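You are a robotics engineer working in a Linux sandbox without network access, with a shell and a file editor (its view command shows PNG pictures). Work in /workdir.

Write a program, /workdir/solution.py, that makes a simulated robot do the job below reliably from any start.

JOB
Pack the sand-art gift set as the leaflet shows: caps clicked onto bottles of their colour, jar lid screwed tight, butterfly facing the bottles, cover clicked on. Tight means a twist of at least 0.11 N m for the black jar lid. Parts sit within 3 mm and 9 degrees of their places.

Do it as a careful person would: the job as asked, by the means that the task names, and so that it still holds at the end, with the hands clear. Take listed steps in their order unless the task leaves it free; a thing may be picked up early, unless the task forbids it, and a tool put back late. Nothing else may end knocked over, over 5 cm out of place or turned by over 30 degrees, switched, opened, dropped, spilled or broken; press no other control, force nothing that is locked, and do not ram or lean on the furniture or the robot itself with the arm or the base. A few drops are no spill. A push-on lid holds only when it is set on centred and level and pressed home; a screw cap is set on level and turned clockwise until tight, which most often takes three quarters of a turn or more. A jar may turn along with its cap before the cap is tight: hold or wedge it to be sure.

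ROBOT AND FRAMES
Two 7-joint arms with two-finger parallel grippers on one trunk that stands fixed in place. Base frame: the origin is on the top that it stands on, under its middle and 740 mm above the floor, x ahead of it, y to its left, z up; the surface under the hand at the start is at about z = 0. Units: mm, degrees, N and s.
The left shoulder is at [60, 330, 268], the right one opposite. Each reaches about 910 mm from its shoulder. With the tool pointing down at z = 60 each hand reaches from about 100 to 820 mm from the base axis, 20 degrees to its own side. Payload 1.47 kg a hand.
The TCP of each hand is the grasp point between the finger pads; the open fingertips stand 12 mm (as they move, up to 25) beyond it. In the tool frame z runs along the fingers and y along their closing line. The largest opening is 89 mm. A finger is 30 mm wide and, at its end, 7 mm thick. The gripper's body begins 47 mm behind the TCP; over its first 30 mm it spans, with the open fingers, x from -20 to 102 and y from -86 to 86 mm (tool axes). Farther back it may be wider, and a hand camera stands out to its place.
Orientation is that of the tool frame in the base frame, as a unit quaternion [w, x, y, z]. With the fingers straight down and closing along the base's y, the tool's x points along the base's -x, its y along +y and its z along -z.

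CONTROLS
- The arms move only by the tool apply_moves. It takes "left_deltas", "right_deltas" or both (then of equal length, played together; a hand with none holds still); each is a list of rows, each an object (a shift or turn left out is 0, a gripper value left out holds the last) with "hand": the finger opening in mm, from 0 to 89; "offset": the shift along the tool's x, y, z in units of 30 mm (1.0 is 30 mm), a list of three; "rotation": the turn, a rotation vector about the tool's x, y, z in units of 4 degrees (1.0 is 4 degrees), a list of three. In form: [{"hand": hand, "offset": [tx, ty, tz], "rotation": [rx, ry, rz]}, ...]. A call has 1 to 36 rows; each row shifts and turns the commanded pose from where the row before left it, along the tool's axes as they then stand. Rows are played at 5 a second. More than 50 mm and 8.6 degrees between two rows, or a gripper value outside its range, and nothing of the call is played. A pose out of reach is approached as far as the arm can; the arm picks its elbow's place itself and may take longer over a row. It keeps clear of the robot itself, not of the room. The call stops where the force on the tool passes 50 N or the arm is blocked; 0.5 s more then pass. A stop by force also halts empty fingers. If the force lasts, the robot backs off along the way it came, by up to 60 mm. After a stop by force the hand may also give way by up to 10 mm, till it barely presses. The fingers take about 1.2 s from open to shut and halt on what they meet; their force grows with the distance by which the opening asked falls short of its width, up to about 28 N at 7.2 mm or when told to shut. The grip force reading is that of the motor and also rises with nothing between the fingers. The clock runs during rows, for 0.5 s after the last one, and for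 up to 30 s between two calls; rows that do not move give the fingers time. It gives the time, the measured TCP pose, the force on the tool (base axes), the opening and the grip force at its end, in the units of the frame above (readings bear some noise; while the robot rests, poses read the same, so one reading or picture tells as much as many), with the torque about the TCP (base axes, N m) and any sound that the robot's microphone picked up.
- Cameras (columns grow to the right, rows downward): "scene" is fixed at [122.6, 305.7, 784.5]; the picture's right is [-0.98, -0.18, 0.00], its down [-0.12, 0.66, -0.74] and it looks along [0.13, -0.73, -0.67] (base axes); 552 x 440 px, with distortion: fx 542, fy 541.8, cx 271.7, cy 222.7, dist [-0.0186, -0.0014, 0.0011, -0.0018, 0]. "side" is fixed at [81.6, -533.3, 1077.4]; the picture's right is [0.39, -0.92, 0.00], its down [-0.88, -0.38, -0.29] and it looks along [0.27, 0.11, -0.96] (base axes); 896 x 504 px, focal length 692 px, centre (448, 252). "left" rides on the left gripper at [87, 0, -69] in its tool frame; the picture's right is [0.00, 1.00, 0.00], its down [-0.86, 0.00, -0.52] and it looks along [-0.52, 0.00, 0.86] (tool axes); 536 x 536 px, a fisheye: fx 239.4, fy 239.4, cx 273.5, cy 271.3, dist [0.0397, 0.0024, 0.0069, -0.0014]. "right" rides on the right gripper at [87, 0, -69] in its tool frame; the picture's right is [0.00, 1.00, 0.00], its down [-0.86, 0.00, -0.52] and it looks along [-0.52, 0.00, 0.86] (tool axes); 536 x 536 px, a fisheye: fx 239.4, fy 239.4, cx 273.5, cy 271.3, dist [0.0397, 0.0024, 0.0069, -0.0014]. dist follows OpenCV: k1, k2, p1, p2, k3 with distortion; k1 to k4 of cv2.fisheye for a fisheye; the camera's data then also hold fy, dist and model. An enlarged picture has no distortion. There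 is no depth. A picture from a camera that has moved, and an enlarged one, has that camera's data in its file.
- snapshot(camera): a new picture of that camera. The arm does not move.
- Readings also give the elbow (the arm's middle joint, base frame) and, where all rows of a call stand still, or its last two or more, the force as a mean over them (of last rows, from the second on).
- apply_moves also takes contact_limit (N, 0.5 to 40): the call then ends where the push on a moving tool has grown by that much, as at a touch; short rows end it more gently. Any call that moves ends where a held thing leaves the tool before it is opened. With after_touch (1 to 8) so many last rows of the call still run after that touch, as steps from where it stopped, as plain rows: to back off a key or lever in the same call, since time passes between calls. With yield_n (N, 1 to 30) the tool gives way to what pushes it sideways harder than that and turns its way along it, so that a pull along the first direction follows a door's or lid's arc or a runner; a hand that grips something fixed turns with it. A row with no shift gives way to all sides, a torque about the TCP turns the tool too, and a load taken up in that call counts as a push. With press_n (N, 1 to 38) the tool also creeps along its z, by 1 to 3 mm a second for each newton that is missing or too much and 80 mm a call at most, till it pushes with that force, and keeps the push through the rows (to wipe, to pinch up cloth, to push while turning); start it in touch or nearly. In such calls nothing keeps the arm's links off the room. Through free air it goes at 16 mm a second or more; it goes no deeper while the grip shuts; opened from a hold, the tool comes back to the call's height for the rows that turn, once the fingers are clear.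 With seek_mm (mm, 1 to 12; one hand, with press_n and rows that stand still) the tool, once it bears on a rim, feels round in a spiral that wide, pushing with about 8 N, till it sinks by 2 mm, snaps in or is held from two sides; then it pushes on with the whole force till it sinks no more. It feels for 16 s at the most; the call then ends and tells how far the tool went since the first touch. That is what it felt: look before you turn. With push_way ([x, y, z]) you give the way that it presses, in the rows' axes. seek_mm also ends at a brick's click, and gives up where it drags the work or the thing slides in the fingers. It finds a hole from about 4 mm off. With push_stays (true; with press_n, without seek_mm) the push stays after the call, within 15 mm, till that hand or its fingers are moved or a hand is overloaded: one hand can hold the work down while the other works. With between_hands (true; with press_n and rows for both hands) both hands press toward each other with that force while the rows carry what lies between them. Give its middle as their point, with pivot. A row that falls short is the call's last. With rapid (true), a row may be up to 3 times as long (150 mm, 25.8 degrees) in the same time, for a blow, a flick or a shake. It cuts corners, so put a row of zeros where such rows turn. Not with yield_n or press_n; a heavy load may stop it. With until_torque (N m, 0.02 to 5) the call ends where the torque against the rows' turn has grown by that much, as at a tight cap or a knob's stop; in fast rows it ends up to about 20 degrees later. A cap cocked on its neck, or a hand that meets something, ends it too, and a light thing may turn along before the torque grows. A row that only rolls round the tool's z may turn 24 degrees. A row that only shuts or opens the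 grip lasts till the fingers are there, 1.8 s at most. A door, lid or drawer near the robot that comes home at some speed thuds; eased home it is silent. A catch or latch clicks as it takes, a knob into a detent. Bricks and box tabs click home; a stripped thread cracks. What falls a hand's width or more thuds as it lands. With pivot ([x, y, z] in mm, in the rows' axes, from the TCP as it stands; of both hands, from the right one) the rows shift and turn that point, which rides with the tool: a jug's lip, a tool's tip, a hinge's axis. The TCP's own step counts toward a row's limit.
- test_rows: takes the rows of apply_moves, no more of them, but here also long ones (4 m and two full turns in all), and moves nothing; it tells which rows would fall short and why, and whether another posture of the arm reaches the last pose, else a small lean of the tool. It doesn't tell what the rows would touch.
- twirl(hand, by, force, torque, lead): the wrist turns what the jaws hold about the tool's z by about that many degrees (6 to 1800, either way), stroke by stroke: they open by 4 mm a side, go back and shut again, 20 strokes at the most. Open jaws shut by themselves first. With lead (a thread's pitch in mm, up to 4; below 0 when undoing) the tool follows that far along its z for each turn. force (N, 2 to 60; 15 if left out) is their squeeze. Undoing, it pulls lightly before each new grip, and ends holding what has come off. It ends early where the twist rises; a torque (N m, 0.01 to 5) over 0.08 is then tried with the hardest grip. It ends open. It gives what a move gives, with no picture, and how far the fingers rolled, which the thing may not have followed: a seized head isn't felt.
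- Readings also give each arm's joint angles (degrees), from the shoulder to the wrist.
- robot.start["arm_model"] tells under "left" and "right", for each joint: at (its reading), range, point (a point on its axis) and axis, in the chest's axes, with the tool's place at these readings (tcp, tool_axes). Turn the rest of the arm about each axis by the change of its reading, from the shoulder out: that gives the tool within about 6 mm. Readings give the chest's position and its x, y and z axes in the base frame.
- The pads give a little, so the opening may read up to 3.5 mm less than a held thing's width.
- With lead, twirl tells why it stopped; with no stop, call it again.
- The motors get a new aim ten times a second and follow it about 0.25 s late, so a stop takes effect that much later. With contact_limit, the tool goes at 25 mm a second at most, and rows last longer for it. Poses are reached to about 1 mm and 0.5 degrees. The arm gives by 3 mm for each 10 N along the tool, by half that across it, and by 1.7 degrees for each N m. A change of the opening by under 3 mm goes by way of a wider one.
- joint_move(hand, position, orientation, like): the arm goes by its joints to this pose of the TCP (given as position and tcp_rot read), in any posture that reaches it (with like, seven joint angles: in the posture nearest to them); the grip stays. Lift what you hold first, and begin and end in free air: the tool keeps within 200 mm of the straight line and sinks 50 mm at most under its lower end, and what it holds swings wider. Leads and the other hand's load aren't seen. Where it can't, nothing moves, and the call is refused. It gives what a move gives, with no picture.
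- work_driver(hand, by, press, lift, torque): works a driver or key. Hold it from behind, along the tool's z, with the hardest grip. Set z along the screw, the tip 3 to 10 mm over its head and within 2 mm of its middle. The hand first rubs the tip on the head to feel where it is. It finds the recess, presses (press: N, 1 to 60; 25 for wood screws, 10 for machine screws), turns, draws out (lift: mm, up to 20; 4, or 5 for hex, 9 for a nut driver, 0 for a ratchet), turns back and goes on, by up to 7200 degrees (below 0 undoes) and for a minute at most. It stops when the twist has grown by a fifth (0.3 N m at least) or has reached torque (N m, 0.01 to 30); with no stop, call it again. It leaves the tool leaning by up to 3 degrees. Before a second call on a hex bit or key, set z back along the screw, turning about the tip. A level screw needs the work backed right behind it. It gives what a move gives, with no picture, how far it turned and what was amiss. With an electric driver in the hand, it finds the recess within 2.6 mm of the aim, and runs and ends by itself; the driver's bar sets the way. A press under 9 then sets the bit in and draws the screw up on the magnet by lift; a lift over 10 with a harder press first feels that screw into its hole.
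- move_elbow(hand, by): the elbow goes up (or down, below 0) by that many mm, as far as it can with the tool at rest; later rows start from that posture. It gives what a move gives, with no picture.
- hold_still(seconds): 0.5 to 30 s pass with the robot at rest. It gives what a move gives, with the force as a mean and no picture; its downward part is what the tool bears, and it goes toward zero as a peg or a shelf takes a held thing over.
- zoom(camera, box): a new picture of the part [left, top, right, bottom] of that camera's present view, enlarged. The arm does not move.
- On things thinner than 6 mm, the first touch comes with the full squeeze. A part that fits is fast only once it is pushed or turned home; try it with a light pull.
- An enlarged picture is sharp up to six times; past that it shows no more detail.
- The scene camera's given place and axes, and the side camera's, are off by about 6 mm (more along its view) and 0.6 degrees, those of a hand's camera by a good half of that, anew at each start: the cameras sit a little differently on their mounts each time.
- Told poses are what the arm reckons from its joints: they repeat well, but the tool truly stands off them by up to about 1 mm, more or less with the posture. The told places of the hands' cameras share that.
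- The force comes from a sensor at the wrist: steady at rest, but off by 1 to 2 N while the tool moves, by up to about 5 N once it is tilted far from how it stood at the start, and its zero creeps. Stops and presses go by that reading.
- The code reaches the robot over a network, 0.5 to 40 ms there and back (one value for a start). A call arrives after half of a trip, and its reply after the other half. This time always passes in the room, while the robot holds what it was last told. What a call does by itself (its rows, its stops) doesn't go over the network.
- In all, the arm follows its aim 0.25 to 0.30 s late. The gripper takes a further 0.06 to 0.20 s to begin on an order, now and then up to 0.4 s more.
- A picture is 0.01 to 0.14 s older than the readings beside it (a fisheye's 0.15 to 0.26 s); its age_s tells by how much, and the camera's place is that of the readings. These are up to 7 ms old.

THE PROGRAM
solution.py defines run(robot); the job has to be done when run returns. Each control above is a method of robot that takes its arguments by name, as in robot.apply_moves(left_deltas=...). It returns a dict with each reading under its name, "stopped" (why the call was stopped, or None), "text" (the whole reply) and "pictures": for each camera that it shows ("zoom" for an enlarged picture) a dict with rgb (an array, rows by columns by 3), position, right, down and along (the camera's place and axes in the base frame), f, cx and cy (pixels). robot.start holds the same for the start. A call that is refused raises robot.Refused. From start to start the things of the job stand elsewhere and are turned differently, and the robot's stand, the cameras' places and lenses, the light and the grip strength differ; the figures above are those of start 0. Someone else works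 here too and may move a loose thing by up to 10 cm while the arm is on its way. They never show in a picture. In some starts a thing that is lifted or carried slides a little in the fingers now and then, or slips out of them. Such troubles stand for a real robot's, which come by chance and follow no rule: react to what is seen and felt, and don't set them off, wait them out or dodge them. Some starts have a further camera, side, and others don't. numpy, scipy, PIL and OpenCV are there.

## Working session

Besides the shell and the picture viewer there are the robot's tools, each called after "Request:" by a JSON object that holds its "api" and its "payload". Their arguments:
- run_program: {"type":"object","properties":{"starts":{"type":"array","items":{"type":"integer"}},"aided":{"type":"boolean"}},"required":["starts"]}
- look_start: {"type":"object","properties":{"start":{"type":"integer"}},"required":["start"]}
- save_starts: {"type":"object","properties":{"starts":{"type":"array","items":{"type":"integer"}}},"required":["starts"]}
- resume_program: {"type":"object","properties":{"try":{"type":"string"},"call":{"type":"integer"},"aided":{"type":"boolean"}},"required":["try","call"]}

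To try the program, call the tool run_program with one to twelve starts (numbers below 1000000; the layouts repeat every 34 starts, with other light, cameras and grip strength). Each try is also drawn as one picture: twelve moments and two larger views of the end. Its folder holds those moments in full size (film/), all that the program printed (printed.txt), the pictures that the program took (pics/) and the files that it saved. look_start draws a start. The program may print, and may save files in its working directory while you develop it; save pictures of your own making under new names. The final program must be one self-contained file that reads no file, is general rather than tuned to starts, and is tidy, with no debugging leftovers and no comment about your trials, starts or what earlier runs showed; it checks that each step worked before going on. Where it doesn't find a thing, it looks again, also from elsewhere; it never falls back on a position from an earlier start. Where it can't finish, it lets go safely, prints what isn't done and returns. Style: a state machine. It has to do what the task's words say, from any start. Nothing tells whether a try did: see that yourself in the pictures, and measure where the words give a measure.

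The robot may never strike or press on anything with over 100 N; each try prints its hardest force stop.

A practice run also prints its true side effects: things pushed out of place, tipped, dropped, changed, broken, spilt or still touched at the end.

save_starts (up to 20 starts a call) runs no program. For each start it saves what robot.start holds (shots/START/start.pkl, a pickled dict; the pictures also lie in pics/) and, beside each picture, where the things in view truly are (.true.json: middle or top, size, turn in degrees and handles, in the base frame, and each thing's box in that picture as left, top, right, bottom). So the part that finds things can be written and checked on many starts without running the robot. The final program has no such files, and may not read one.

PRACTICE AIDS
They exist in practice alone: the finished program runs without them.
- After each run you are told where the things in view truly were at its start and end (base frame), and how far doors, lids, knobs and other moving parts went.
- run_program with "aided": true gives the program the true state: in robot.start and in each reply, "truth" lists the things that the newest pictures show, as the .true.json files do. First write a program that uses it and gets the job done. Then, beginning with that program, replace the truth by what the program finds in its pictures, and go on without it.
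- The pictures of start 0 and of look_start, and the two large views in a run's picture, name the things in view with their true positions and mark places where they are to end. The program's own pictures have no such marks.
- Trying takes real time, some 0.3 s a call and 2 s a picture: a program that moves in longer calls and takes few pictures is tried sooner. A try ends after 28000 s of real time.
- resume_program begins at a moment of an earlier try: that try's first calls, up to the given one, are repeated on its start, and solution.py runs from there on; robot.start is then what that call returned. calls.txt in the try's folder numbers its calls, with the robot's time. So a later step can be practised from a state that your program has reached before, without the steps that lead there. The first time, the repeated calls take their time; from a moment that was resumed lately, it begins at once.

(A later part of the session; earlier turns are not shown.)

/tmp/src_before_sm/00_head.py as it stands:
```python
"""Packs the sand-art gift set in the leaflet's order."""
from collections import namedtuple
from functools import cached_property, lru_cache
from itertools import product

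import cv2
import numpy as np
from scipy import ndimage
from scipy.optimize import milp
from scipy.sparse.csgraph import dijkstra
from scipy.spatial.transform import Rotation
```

```bash
cd /workdir; ls; wc -l src/*; df -h /workdir | tail -1; cat src/00_head.py src/10_geometry.py src/20_body.py
```

```text
dev
pics
runs
shots
solution.py
src
start0
view
   12 src/00_head.py
  130 src/10_geometry.py
  160 src/20_body.py
  243 src/30_motion.py
   68 src/40_views.py
  207 src/45_shapes.py
   50 src/48_fitting.py
   88 src/50_room.py
  189 src/52_finding.py
  124 src/60_planner.py
  193 src/65_world.py
  151 src/70_scout.py
  332 src/80_job.py
 1947 total
/dev/vda        252G  5.2G   76G   7% /
"""Packs the sand-art gift set in the leaflet's order."""
from collections import namedtuple
from enum import Enum
from functools import cached_property, lru_cache
from itertools import product

import cv2
import numpy as np
from scipy import ndimage
from scipy.optimize import milp
from scipy.sparse.csgraph import dijkstra
from scipy.spatial.transform import Rotation
# ---------------------------------------------------------------- geometry

X, Y, UP = np.eye(3)
DOWN = np.diag([-1.0, 1.0, -1.0])


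def unit(v):
    v = np.asarray(v, float)
    return v / np.maximum(np.linalg.norm(v, axis=-1, keepdims=True), 1e-12)


def spin(axis, degrees):
    """Rotation matrices about coordinate axis 0, 1 or 2, for one angle or an array of them."""
    a = np.radians(np.asarray(degrees, float))
    i, j = (axis + 1) % 3, (axis + 2) % 3
    m = np.zeros(a.shape + (3, 3))
    m[..., axis, axis] = 1
    m[..., i, i] = m[..., j, j] = np.cos(a)
    m[..., j, i] = np.sin(a)
    m[..., i, j] = -np.sin(a)
    return m


def turn(vector):
    """The rotation matrix of a rotation vector in degrees."""
    return Rotation.from_rotvec(vector, degrees=True).as_matrix()


def turn_of(matrix):
    return Rotation.from_matrix(matrix).as_rotvec(degrees=True)


def angle_between(a, b):
    return np.degrees(np.arccos(np.clip(np.sum(unit(a) * unit(b), -1), -1, 1)))


def shortest_turn(a, b):
    """The smallest rotation that takes direction a to direction b."""
    return turn(unit(np.cross(a, b)) * angle_between(a, b))


def frame_along(axis):
    """A rotation whose third column is the axis."""
    side = unit(np.cross(axis, X if abs(axis[0]) < 0.8 else Y))
    return np.column_stack([side, np.cross(axis, side), axis])


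def heading(degrees):
    return spin(2, degrees)[..., 0]


def tool_axes(yaw, pitch=0.0):
    """Fingers down, turned by yaw; a positive pitch raises the camera's side."""
    return spin(2, yaw) @ DOWN @ spin(1, pitch)


class Pose:
    """A place and an orientation."""

    def __init__(self, p, R=np.eye(3)):
        self.p, self.R = np.array(p, float), np.array(R, float)

    def __matmul__(self, other):
        return Pose(self.at(other.p), self.R @ other.R)

    def __add__(self, shift):
        return Pose(self.p + shift, self.R)

    def at(self, points):
        return self.p + np.asarray(points, float) @ self.R.T

    def local(self, points):
        return (np.asarray(points, float) - self.p) @ self.R

    def inverse(self):
        return Pose(-self.p @ self.R, self.R.T)

    @property
    def axis(self):
        return self.R[:, 2]

    @property
    def tilt(self):
        return float(angle_between(self.axis, UP))


class Solid:
    """An obstacle: a box, or a cylinder about its z axis."""

    def __init__(self, pose, low, high, is_round=False):
        low, high = np.array(low, float), np.array(high, float)
        self.pose = Pose(pose.at((low + high) / 2), pose.R)
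        self.half, self.is_round = (high - low) / 2, is_round
        self.extent = np.abs(pose.R) @ self.half

    @classmethod
    def cylinder(cls, pose, radius, z0, z1):
        return cls(pose, (-radius, -radius, z0), (radius, radius, z1), True)

    def distance(self, points):
        q = np.abs(self.pose.local(points))
        if self.is_round:
            d = np.stack([np.hypot(q[..., 0], q[..., 1]), q[..., 2]], -1) - self.half[1:]
        else:
            d = q - self.half
        return np.sqrt(np.sum(np.maximum(d, 0) ** 2, -1)) + np.minimum(d.max(-1), 0)

    def hides(self, eye, points):
        """For which points the line of sight from the eye passes through the solid."""
        start = self.pose.local(eye)
        way = self.pose.local(points) - start + 1e-9
        ends = np.stack([(-self.half - start) / way, (self.half - start) / way])
        enter, leave = ends.min(0).max(-1), ends.max(0).min(-1)
        if self.is_round:
            a, b = np.sum(way[..., :2] ** 2, -1), way[..., :2] @ start[:2]
            root = np.sqrt(np.maximum(b * b - a * (start[:2] @ start[:2] - self.half[0] ** 2), 0))
            enter, leave = np.maximum(enter, (-b - root) / a), np.minimum(leave, (-b + root) / a)
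        return (enter < leave) & (leave > 0) & (enter < 0.995)


def clearance(centres, radii, solids, enough=45.0):
    """The least gap between each set of balls (the last but one axis) and the solids, up to enough."""
    gap = np.full(centres.shape[:-2], enough)
    sets, radii = centres.reshape((-1,) + centres.shape[-2:]), np.broadcast_to(radii, centres.shape[-2])
    low, high = sets.min(0) - radii[:, None] - enough, sets.max(0) + radii[:, None] + enough
    places, extents = np.reshape([(solid.pose.p, solid.extent) for solid in solids], (-1, 2, 1, 3)).swapaxes(0, 1)
    for solid, near in zip(solids, np.all((low < places + extents) & (high > places - extents), -1)):
        if near.any():
            gap = np.minimum(gap, (solid.distance(centres[..., near, :]) - radii[near]).min(-1))
    return gap
# ---------------------------------------------------------------- the robot's body

SHOULDERS = {"left": np.array([60.0, 330.0, 268.0]), "right": np.array([60.0, -330.0, 268.0])}
JOINT_SIGNS = {"left": np.array([-1, 1, -1, 1, -1, 1, -1]), "right": np.ones(7)}
JOINT_LOW = np.array([-175, -116, -175, -3, -175, -95, -175])
JOINT_HIGH = np.array([175, 118, 175, 181, 175, 178, 175])
LINK_OFFSETS = np.array([(0, 0, 0), (0, 0, 0), (0, 0, 293), (52.5, 0, 0), (-77.5, 0, 342.5),
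                         (0, 0, 0), (-76, 0, 97), (0, 0, 150)], float)
LINK_CAPSULES = [  # link, the path of its middle line, radius
    (1, [(0, 0, 0), (0, 82, 0), (0, 82, 105), (0, 0, 105)], 53),
    (1, [(0, 0, 140), (0, 0, 220)], 46),
    (2, [(0, 0, -55), (52, 8, 0), (52, -40, 0)], 47),
    (3, [(0, -80, 0), (-77, -78, 85), (-77, 0, 85)], 46),
    (3, [(-77, 0, 120), (-77, 0, 180)], 41),
    (4, [(0, -12, -140), (0, -56, -80), (0, -56, -35)], 36),
    (5, [(0, -54, 0), (0, 16, 0)], 40),
    (5, [(-38, 0, 0), (-76, 0, 0), (-76, 0, 85)], 43),
]
FULLY_OPEN = 89.0
CAMERA_MOUNT = Pose((86.7, 0, -69.3), spin(1, -31.1) @ spin(2, 90))


def link_balls():
    balls = []
    for link, path, radius in LINK_CAPSULES:
        path = np.array(path, float)
        balls.append((link, *path[0], radius))
        for a, b in zip(path, path[1:]):
            steps = int(np.ceil(np.linalg.norm(b - a) / 42))
            balls += [(link, *(a + (b - a) * (k + 1) / steps), radius) for k in range(steps)]
    balls = np.array(balls)
    return balls[:, 0].astype(int), balls[:, 1:4], balls[:, 4]


BALL_LINKS, BALL_CENTRES, BALL_RADII = link_balls()


def fingertip(width):
    """How far the fingertips stand beyond the TCP at this opening."""
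    return np.sqrt(55 ** 2 - (width / 2 - 9) ** 2) - 30


def hand_balls(width):
    """Balls (x, y, z, radius) that cover the gripper, in the tool frame."""
    tip, half = fingertip(width), width / 2
    knuckle = np.array([0, np.interp(width, [0, 25, 50, 89], [43, 54, 65, 78]),
                        np.interp(width, [0, 25, 50, 89], [-42, -48, -54, -68])])
    pin = np.array([0, half + 9, tip - 47])
    finger = [(x, half + 3.5, tip - z, 3.5) for x in (-12, -4, 4, 12) for z in (3.3, 11, 20, 34)]
    finger += [(x, half + y, tip - 0.3, 0.3) for x in (-14.7, 14.7) for y in (0.3, 6.7)]
    finger += [(x, half + 7, tip - z, 6) for x in (-3, 3) for z in (16, 30)]
    finger += [(*(pin + x * X), 10) for x in (-5, 5)] + [(*(pin + knuckle) / 2, 10), (*knuckle, 11)]
    side = finger + [(x, y, -55, 10) for x in (-11, 21) for y in (14, 42)]
    side += [(4, 22, -88, 31), (0, 12, -125, 38), (-46, 7, -91, 12), (-46, 7, -110, 12)]
    middle = [(0, 0, -160, 39), (0, -42, -165, 12), (91, 0, -82, 21), (68, 0, -101, 9), (50, 0, -112, 9)]
    side = np.array(side, float)
    return np.vstack([side, side * [1, -1, 1, 1], middle])


def hand_solids(tool, width):
    """Boxes that cover what the hand's camera sees of the hand."""
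    tip, half = fingertip(width), width / 2
    boxes = [((-20, -95, -140), (36, 95, -44))]
    for side in (-1, 1):
        for x, y0, y1, z0, z1 in ((17, half - 1, half + 9, tip - 44, tip + 2),
                                  (11, half, half + 16, tip - 44, tip - 8),
                                  (17, max(half - 20, 0), half + 45, -50, tip - 38)):
            boxes.append(((-x, min(side * y0, side * y1), z0), (x, max(side * y0, side * y1), z1)))
    return [Solid(tool, *box) for box in boxes]


def link_frames(side, q):
    """Origins and axes of the seven links and the tool, for rows of joint angles."""
    q = np.atleast_2d(q) * JOINT_SIGNS[side]
    p, R = np.tile(SHOULDERS[side], (len(q), 1)), np.tile(np.eye(3), (len(q), 1, 1))
    origins, axes = [], []
    for i, offset in enumerate(LINK_OFFSETS):
        p = p + R @ offset
        R = R @ (spin(2, 180) if i == 7 else spin(2 - i % 2, q[:, i]))
        origins.append(p)
        axes.append(R)
    return np.stack(origins, 1), np.stack(axes, 1)


def tool_pose(side, q):
    origins, axes = link_frames(side, q)
    return Pose(origins[0, 7], axes[0, 7])


def body_balls(side, q, carried):
    """Centres of the arm's balls, and of the balls that ride with the tool."""
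    origins, axes = link_frames(side, q)
    centres = BALL_CENTRES * [1, JOINT_SIGNS[side][0], 1]
    arm = origins[:, BALL_LINKS] + np.einsum("nbij,bj->nbi", axes[:, BALL_LINKS], centres)
    hand = origins[:, 7, None] + carried[:, :3] @ axes[:, 7].transpose(0, 2, 1)
    return arm, hand


def postures(side, pose, step=4.0):
    """The joint angles that put the tool at the pose, sampled over the last joint."""
    q7 = np.arange(-170.0, 171.0, step)
    R6 = pose.R @ spin(2, 180 - q7)
    wrist = pose.at(-LINK_OFFSETS[7]) - R6 @ LINK_OFFSETS[6] - SHOULDERS[side]
    upper, fore = LINK_OFFSETS[2] + LINK_OFFSETS[3], LINK_OFFSETS[4]
    cosine = (np.sum(wrist ** 2, 1) - upper @ upper - fore @ fore) / (
        2 * np.linalg.norm(upper) * np.linalg.norm(fore))
    u = unit(wrist)
    ux, uz = np.sum(u * R6[..., 0], 1), np.sum(u * R6[..., 2], 1)
    found = []
    with np.errstate(invalid="ignore", divide="ignore"):
        q4 = np.degrees(np.arccos(cosine) + np.arctan2(upper[0], upper[2]) - np.arctan2(fore[0], fore[2]))
        v = unit(spin(1, -q4) @ upper + fore)
        for flip in (1, -1):
            q6 = -np.degrees(np.arctan2(ux, uz) + flip * np.arccos(v[:, 2] / np.hypot(ux, uz)))
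            R5 = R6 @ spin(1, -q6)
            z = R5[..., 2]
            x = (u - v[:, 2:] * z) / v[:, :1]
            R4 = np.stack([x, np.cross(z, x), z], -1)
            q5 = np.degrees(np.arctan2(np.sum(R4[..., 1] * R5[..., 0], 1), np.sum(x * R5[..., 0], 1)))
            R3 = R4 @ spin(1, -q4)
            for s in (1, -1):
                q1, q2, q3 = np.degrees([np.arctan2(s * R3[:, 1, 2], s * R3[:, 0, 2]),
                                         s * np.arccos(R3[:, 2, 2]),
                                         np.arctan2(s * R3[:, 2, 1], -s * R3[:, 2, 0])])
                found.append(np.column_stack([q1, q2, q3, q4, q5, (q6 + 180) % 360 - 180, q7]))
    q = np.vstack(found) * JOINT_SIGNS[side]
    return q[np.all((q > JOINT_LOW + 4) & (q < JOINT_HIGH - 1), 1)]


def follow(side, q, pose, steps=3):
    """Where rows of joint angles end up when the tool goes to a nearby pose with the least motion."""
    q = np.array(q, float, ndmin=2)
    for k in range(steps + 2):
        origins, axes = link_frames(side, q)
        spins = np.stack([axes[:, i, :, 2 - i % 2] for i in range(7)], 1) * JOINT_SIGNS[side][:, None]
        jacobian = np.concatenate([np.cross(spins, origins[:, 7:] - origins[:, :7]) / 300, spins], 2)
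        error = np.hstack([(pose.p - origins[:, 7]) / 300,
                           np.radians(turn_of(pose.R @ axes[:, 7].transpose(0, 2, 1)))])
        gram = jacobian.transpose(0, 2, 1) @ jacobian + 1e-4 * np.eye(6)
        change = (jacobian @ np.linalg.solve(gram, error[..., None]))[..., 0]
        q += np.degrees(change) / max(steps - k, 1)
    return q


def self_gap(side, arm, hand, radii):
    """The least gap between parts of one arm that can meet."""
    def between(a, ra, b, rb):
        square = np.sum(a * a, 2)[:, :, None] + np.sum(b * b, 2)[:, None] - 2 * a @ b.transpose(0, 2, 1)
        return (np.sqrt(np.maximum(square, 0)) - ra[:, None] - rb).min((1, 2))

    near, fore, far = BALL_LINKS <= 1, (BALL_LINKS == 3) | (BALL_LINKS == 4), BALL_LINKS >= 4
    foot = Pose(SHOULDERS[side] * [1, 1, 0])
    column = [Solid.cylinder(foot, 48, 0, 268), Solid.cylinder(foot, 64, 0, 16),
              Solid(foot, (-100, -30, 0), (0, 30, 60))]
    moving = np.concatenate([arm[:, BALL_LINKS >= 2], hand], 1)
    return np.min([
        clearance(moving, np.append(BALL_RADII[BALL_LINKS >= 2], radii), column),
        between(np.concatenate([arm[:, far], hand], 1), np.append(BALL_RADII[far], radii),
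                arm[:, near], BALL_RADII[near]),
        between(hand, radii, arm[:, fore], BALL_RADII[fore])], 0)
```

```bash
cd /workdir; cat src/30_motion.py
```

```text
# ---------------------------------------------------------------- planning and moving


class Trouble(Exception):
    """A step did not work."""


class Space:
    """The room that one arm has, with a given opening and load."""

    def __init__(self, arm, solids, width, load=()):
        self.arm, self.side, self.solids = arm, arm.side, solids
        self.carried = np.vstack([hand_balls(width), np.reshape(load, (-1, 4))])

    def hand_gap(self, poses):
        p, R = np.array([o.p for o in poses]), np.array([o.R for o in poses])
        centres = p[:, None] + self.carried[:, :3] @ R.transpose(0, 2, 1)
        return clearance(centres, self.carried[:, 3], self.solids)

    def link_gap(self, q):
        """What the links have to spare, for rows of joint angles."""
        arm, hand = body_balls(self.side, q, self.carried)
        return np.minimum(clearance(arm, BALL_RADII, self.solids) - LINK_MARGIN,
                          self_gap(self.side, arm, hand, self.carried[:, 3]) - SELF_MARGIN)

    def gaps(self, q):
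        hand = body_balls(self.side, q, self.carried)[1]
        return self.link_gap(q), clearance(hand, self.carried[:, 3], self.solids)

    def best_posture(self, pose, near, onward=()):
        """A posture for the pose from which straight moves also reach the onward poses, and its cost."""
        q = postures(self.side, pose)
        costs = 0.25 * joint_distance(q, near) + np.linalg.norm((q - q.clip(EASY_LOW, EASY_HIGH)) * STRAIN, axis=1)
        costs += sum(3 * np.maximum(40 - joint_distance(q, other), 0) for other in self.arm.shunned)
        best = (None, np.inf)
        for batch in np.split(np.argsort(costs)[:48], (6, 20)):
            if not len(batch) or costs[batch[0]] >= best[1]:
                break
            end, spare = q[batch], self.link_gap(q[batch])
            for goal in onward:
                if np.any(spare > 0):
                    end = follow(self.side, end, goal)
                    inside = np.all((end > JOINT_LOW + 2) & (end < JOINT_HIGH - 1), 1)
                    inside &= np.linalg.norm(link_frames(self.side, end)[0][:, 7] - goal.p, axis=1) < 1
                    spare = np.where(inside, np.minimum(spare, self.link_gap(end)), -1)
            total = np.where(spare > 0, costs[batch] + 2 * np.maximum(20 - spare, 0), np.inf)
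            best = min(best, (q[batch[np.argmin(total)]], total.min()), key=lambda pair: pair[1])
        return best

    def route(self, start, goal, hub):
        """Postures that lead from start to goal along free straight lines in joint space.

        Detours rise and draw toward the hub. Away from both ends, the hand keeps a wide berth if it can.
        """
        ends = np.array([start, goal])
        tight = np.minimum(np.array(self.gaps(ends)) - 1, [[0], [TRAVEL_MARGIN]])

        def tolls(q):
            apart = np.maximum(np.abs(q[:, None] - ends).max(2) - 5, 0)
            links, hand = self.gaps(q)
            free = ((links > np.minimum((tight[0] + 0.3 * apart).min(1), 0))
                    & (hand > np.minimum((tight[1] + 0.3 * apart).min(1), TRAVEL_MARGIN)))
            wanted = np.minimum((tight[1] + 0.8 * apart).min(1), BERTH)
            return np.where(free, np.maximum(wanted - hand, 0), np.inf)

        def line_toll(a, b):
            q = np.linspace(a, b, int(np.abs(b - a).max() / 1.5) + 2)
            return tolls(q).sum() if np.isfinite(tolls(q[::5])).all() else np.inf

        if line_toll(start, goal) < 10:
            return [goal]
        for stops, scatter in ((3, 0), (8, 15), (16, 30)):
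            seeds = np.linspace(start, goal, stops)
            seeds = np.vstack([ends, seeds + self.arm.dice.normal(0, scatter, seeds.shape) / JOINT_WEIGHTS])
            nodes = detours(self.side, seeds[2:] if scatter == 0 else seeds, hub)
            path = cheapest_path(np.vstack([ends, nodes[tolls(nodes) < 12]]), line_toll)
            if path:
                return path
        raise Trouble("no free way for the arm")


LINK_MARGIN, SELF_MARGIN, TRAVEL_MARGIN, BERTH = 10.0, 6.0, 16.0, 42.0
JOINT_WEIGHTS = np.array([1, 1, 1, 1, 0.7, 0.7, 0.35])
GIVE = np.array([0.15, 0.15, 0.3])  # mm for each newton on the tool
EASY_LOW, EASY_HIGH = np.array([(-70, -60, -25, 0, -25, 35, -150), (70, 60, 25, 168, 25, 120, 150)])
STRAIN = np.array([1, 1, 1, 3, 1, 3, 1])  # what a degree outside the easy range costs


def joint_distance(a, b):
    return np.linalg.norm((a - b) * JOINT_WEIGHTS, axis=-1)


def detours(side, q, hub):
    """Postures with the tool higher, or nearer to the hub, than in these, and the wrist well bent."""
    pulls, lifts = np.array(list(product((0, 0.2, 0.5, 1), (0, 40, 90, 160))) * len(q)).T[..., None]
    least_bend, q = min(q[:2, 5].min() - 3, 20), np.repeat(q, len(lifts) // len(q), 0)
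    origins, axes = link_frames(side, q)
    q = follow(side, q, Pose(origins[:, 7] + pulls * (hub - origins[:, 7]) + lifts * UP, axes[:, 7]), 6)
    return q[np.all((q > JOINT_LOW + 4) & (q < JOINT_HIGH - 2), 1) & (q[:, 5] > least_bend)]


def cheapest_path(nodes, line_toll):
    """The nodes that lead from the first to the second. Only promising lines are asked for their toll."""
    def shortest(lengths):
        onward, path = dijkstra(lengths, indices=1, return_predecessors=True)[1], [0]
        while onward[path[-1]] >= 0:
            path.append(onward[path[-1]])
        return list(zip(path, path[1:]))

    lengths = joint_distance(nodes[:, None], nodes) + 15
    known = np.zeros(lengths.shape, bool)
    for _ in range(250):
        untried = [line for line in shortest(np.where(known, lengths, 1.2 * lengths)) if not known[line]]
        for i, j in untried:
            lengths[i, j] = lengths[j, i] = lengths[i, j] + line_toll(nodes[i], nodes[j])
            known[i, j] = known[j, i] = True
        if not untried:
            break
    return [nodes[j] for _, j in shortest(np.where(known, lengths, np.inf))]


class Arm:
    """One arm: its latest readings, its moves, and the postures in which a step has just gone wrong."""

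    def __init__(self, robot, side):
        self.robot, self.side = robot, side
        self.mount_error, self.sounds = np.zeros(6), ""
        self.shunned, self.dice = [], np.random.default_rng(0)
        self.read(robot.start)
        self.aim, self.goal, self.free_force = self.pose, self.q, self.force
        self.first_view = self.view_in(robot.start, side)

    def read(self, reply):
        def value(name):
            return np.array(reply[f"{self.side}_{name}"], float)

        self.pose = Pose(value("position"), Rotation.from_quat(np.roll(value("tcp_rot"), -1)).as_matrix())
        self.force, self.torque, self.q = value("contact_force"), value("torque"), value("joint angles")
        self.width, self.squeeze = float(value("gripper_width")), float(value("grip_force"))
        self.stopped, self.text = reply.get("stopped"), reply["text"]
        self.sounds += str(reply.get("heard") or "")

    def solids(self):
        """Cylinders that cover the arm as it stands."""
        centres = body_balls(self.side, self.q, np.zeros((1, 4)))[0][0]
        return ([Solid.cylinder(Pose(p), r, -r, r) for p, r in zip(centres[::2], BALL_RADII[::2] + 12)]
                + [Solid.cylinder(self.pose, 112, -170, 30),
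                   Solid.cylinder(Pose(SHOULDERS[self.side]), 64, -SHOULDERS[self.side][2], 0)])

    def rows_to(self, goal, step):
        """Rows that take the commanded pose straight to the goal."""
        shift, twist = goal.p - self.aim.p, turn_of(self.aim.R.T @ goal.R)
        n = int(max(1, np.ceil(np.linalg.norm(shift) / step), np.ceil(np.linalg.norm(twist) / 8)))
        return [{"offset": (shift @ self.aim.R @ turn(twist * k / n) / n / 30).tolist(),
                 "rotation": (twist / n / 4).tolist()} for k in range(n)]

    def play(self, rows, **options):
        self.read(self.robot.apply_moves(**{self.side + "_deltas": rows}, **options))

    def line(self, goal, step=25.0, **options):
        """Moves the tool straight to the goal. Tells whether it got there without a stop."""
        rows = self.rows_to(goal, step)
        for k in range(0, len(rows), 36):
            self.play(rows[k:k + 36], **options)
            if self.stopped or "out of reach" in self.text:
                self.aim = self.pose
                return False
        self.aim = goal
        return True

    def place(self, goal):
        """Moves the tool to the goal, and makes up for what it falls short."""
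        if not self.line(goal):
            raise Trouble("the hand was stopped in free air")
        miss = goal.p - self.pose.p
        if np.linalg.norm(miss) > 0.25:
            self.line(goal + miss)
            self.aim = goal

    def lower(self, goal, force, step=3.0):
        """Lowers the tool toward the goal till it meets this force. Tells how far short it stopped."""
        self.line(goal, step, contact_limit=force)
        return self.pose.p[2] - goal.p[2]

    def press(self, force, rows=({},) * 5, **options):
        """Pushes straight down with this force while the rows are played."""
        self.play(list(rows), press_n=force, push_way=(-UP @ self.pose.R).tolist(), **options)

    def ease(self):
        """Takes the push off after a press."""
        self.play([{"offset": ((self.force - self.free_force) @ self.pose.R * GIVE / 30).tolist()}])
        self.aim = self.pose

    def tare(self):
        self.rest()
        self.free_force = self.force

    def grip(self, width):
        self.play([{"hand": float(np.clip(width, 0, FULLY_OPEN))}])

    def rest(self, seconds=0.5):
        self.read(self.robot.hold_still(seconds=seconds))

    def view_in(self, reply, name):
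        return View(reply["pictures"][name], self.pose.p, self.width, self.mount_error)

    def snapshot(self):
        return self.view_in(self.robot.snapshot(camera=self.side), self.side)

    def zoom(self, target, radius):
        """An enlarged view of a ball round the target."""
        lens, local = self.first_view, camera_on(self.pose, self.mount_error).local(target)
        half = np.clip(lens.focal[0] * radius / np.linalg.norm(local), 45, 150)
        middle = np.clip(lens.project(lens.pose.at(local)), half + 1, len(lens.rgb) - half - 1)
        box = np.round(np.append(middle - half, middle + half)).astype(int).tolist()
        return self.view_in(self.robot.zoom(camera=self.side, box=box), "zoom")

    def travel(self, goal, space, hub):
        """Takes the arm to a posture through free air."""
        self.goal = goal
        for _ in range(4):
            if all(self.hop_to(q) for q in space.route(self.q, goal, hub)):
                return
        raise Trouble("the arm does not get there")

    def hop_to(self, goal):
        """Goes straight in joint space, in shorter hops where long ones are refused. Tells whether it got there."""
        length = np.max(np.abs(goal - self.q) * JOINT_WEIGHTS)
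        if length < 55:
            pose = tool_pose(self.side, goal)
            try:
                self.read(self.robot.joint_move(
                    hand=self.side, position=pose.p.tolist(), like=goal.tolist(),
                    orientation=np.roll(Rotation.from_matrix(pose.R).as_quat(), 1).tolist()))
            except self.robot.Refused:
                if length < 6:
                    return False
            else:
                self.aim = self.pose if self.stopped else pose
                if self.stopped:
                    raise Trouble("the arm met something on its way")
                return joint_distance(self.q, goal) < 40
        return all(self.hop_to(q) for q in np.linspace(self.q, goal, max(int(length / 45), 1) + 2)[1:])
```

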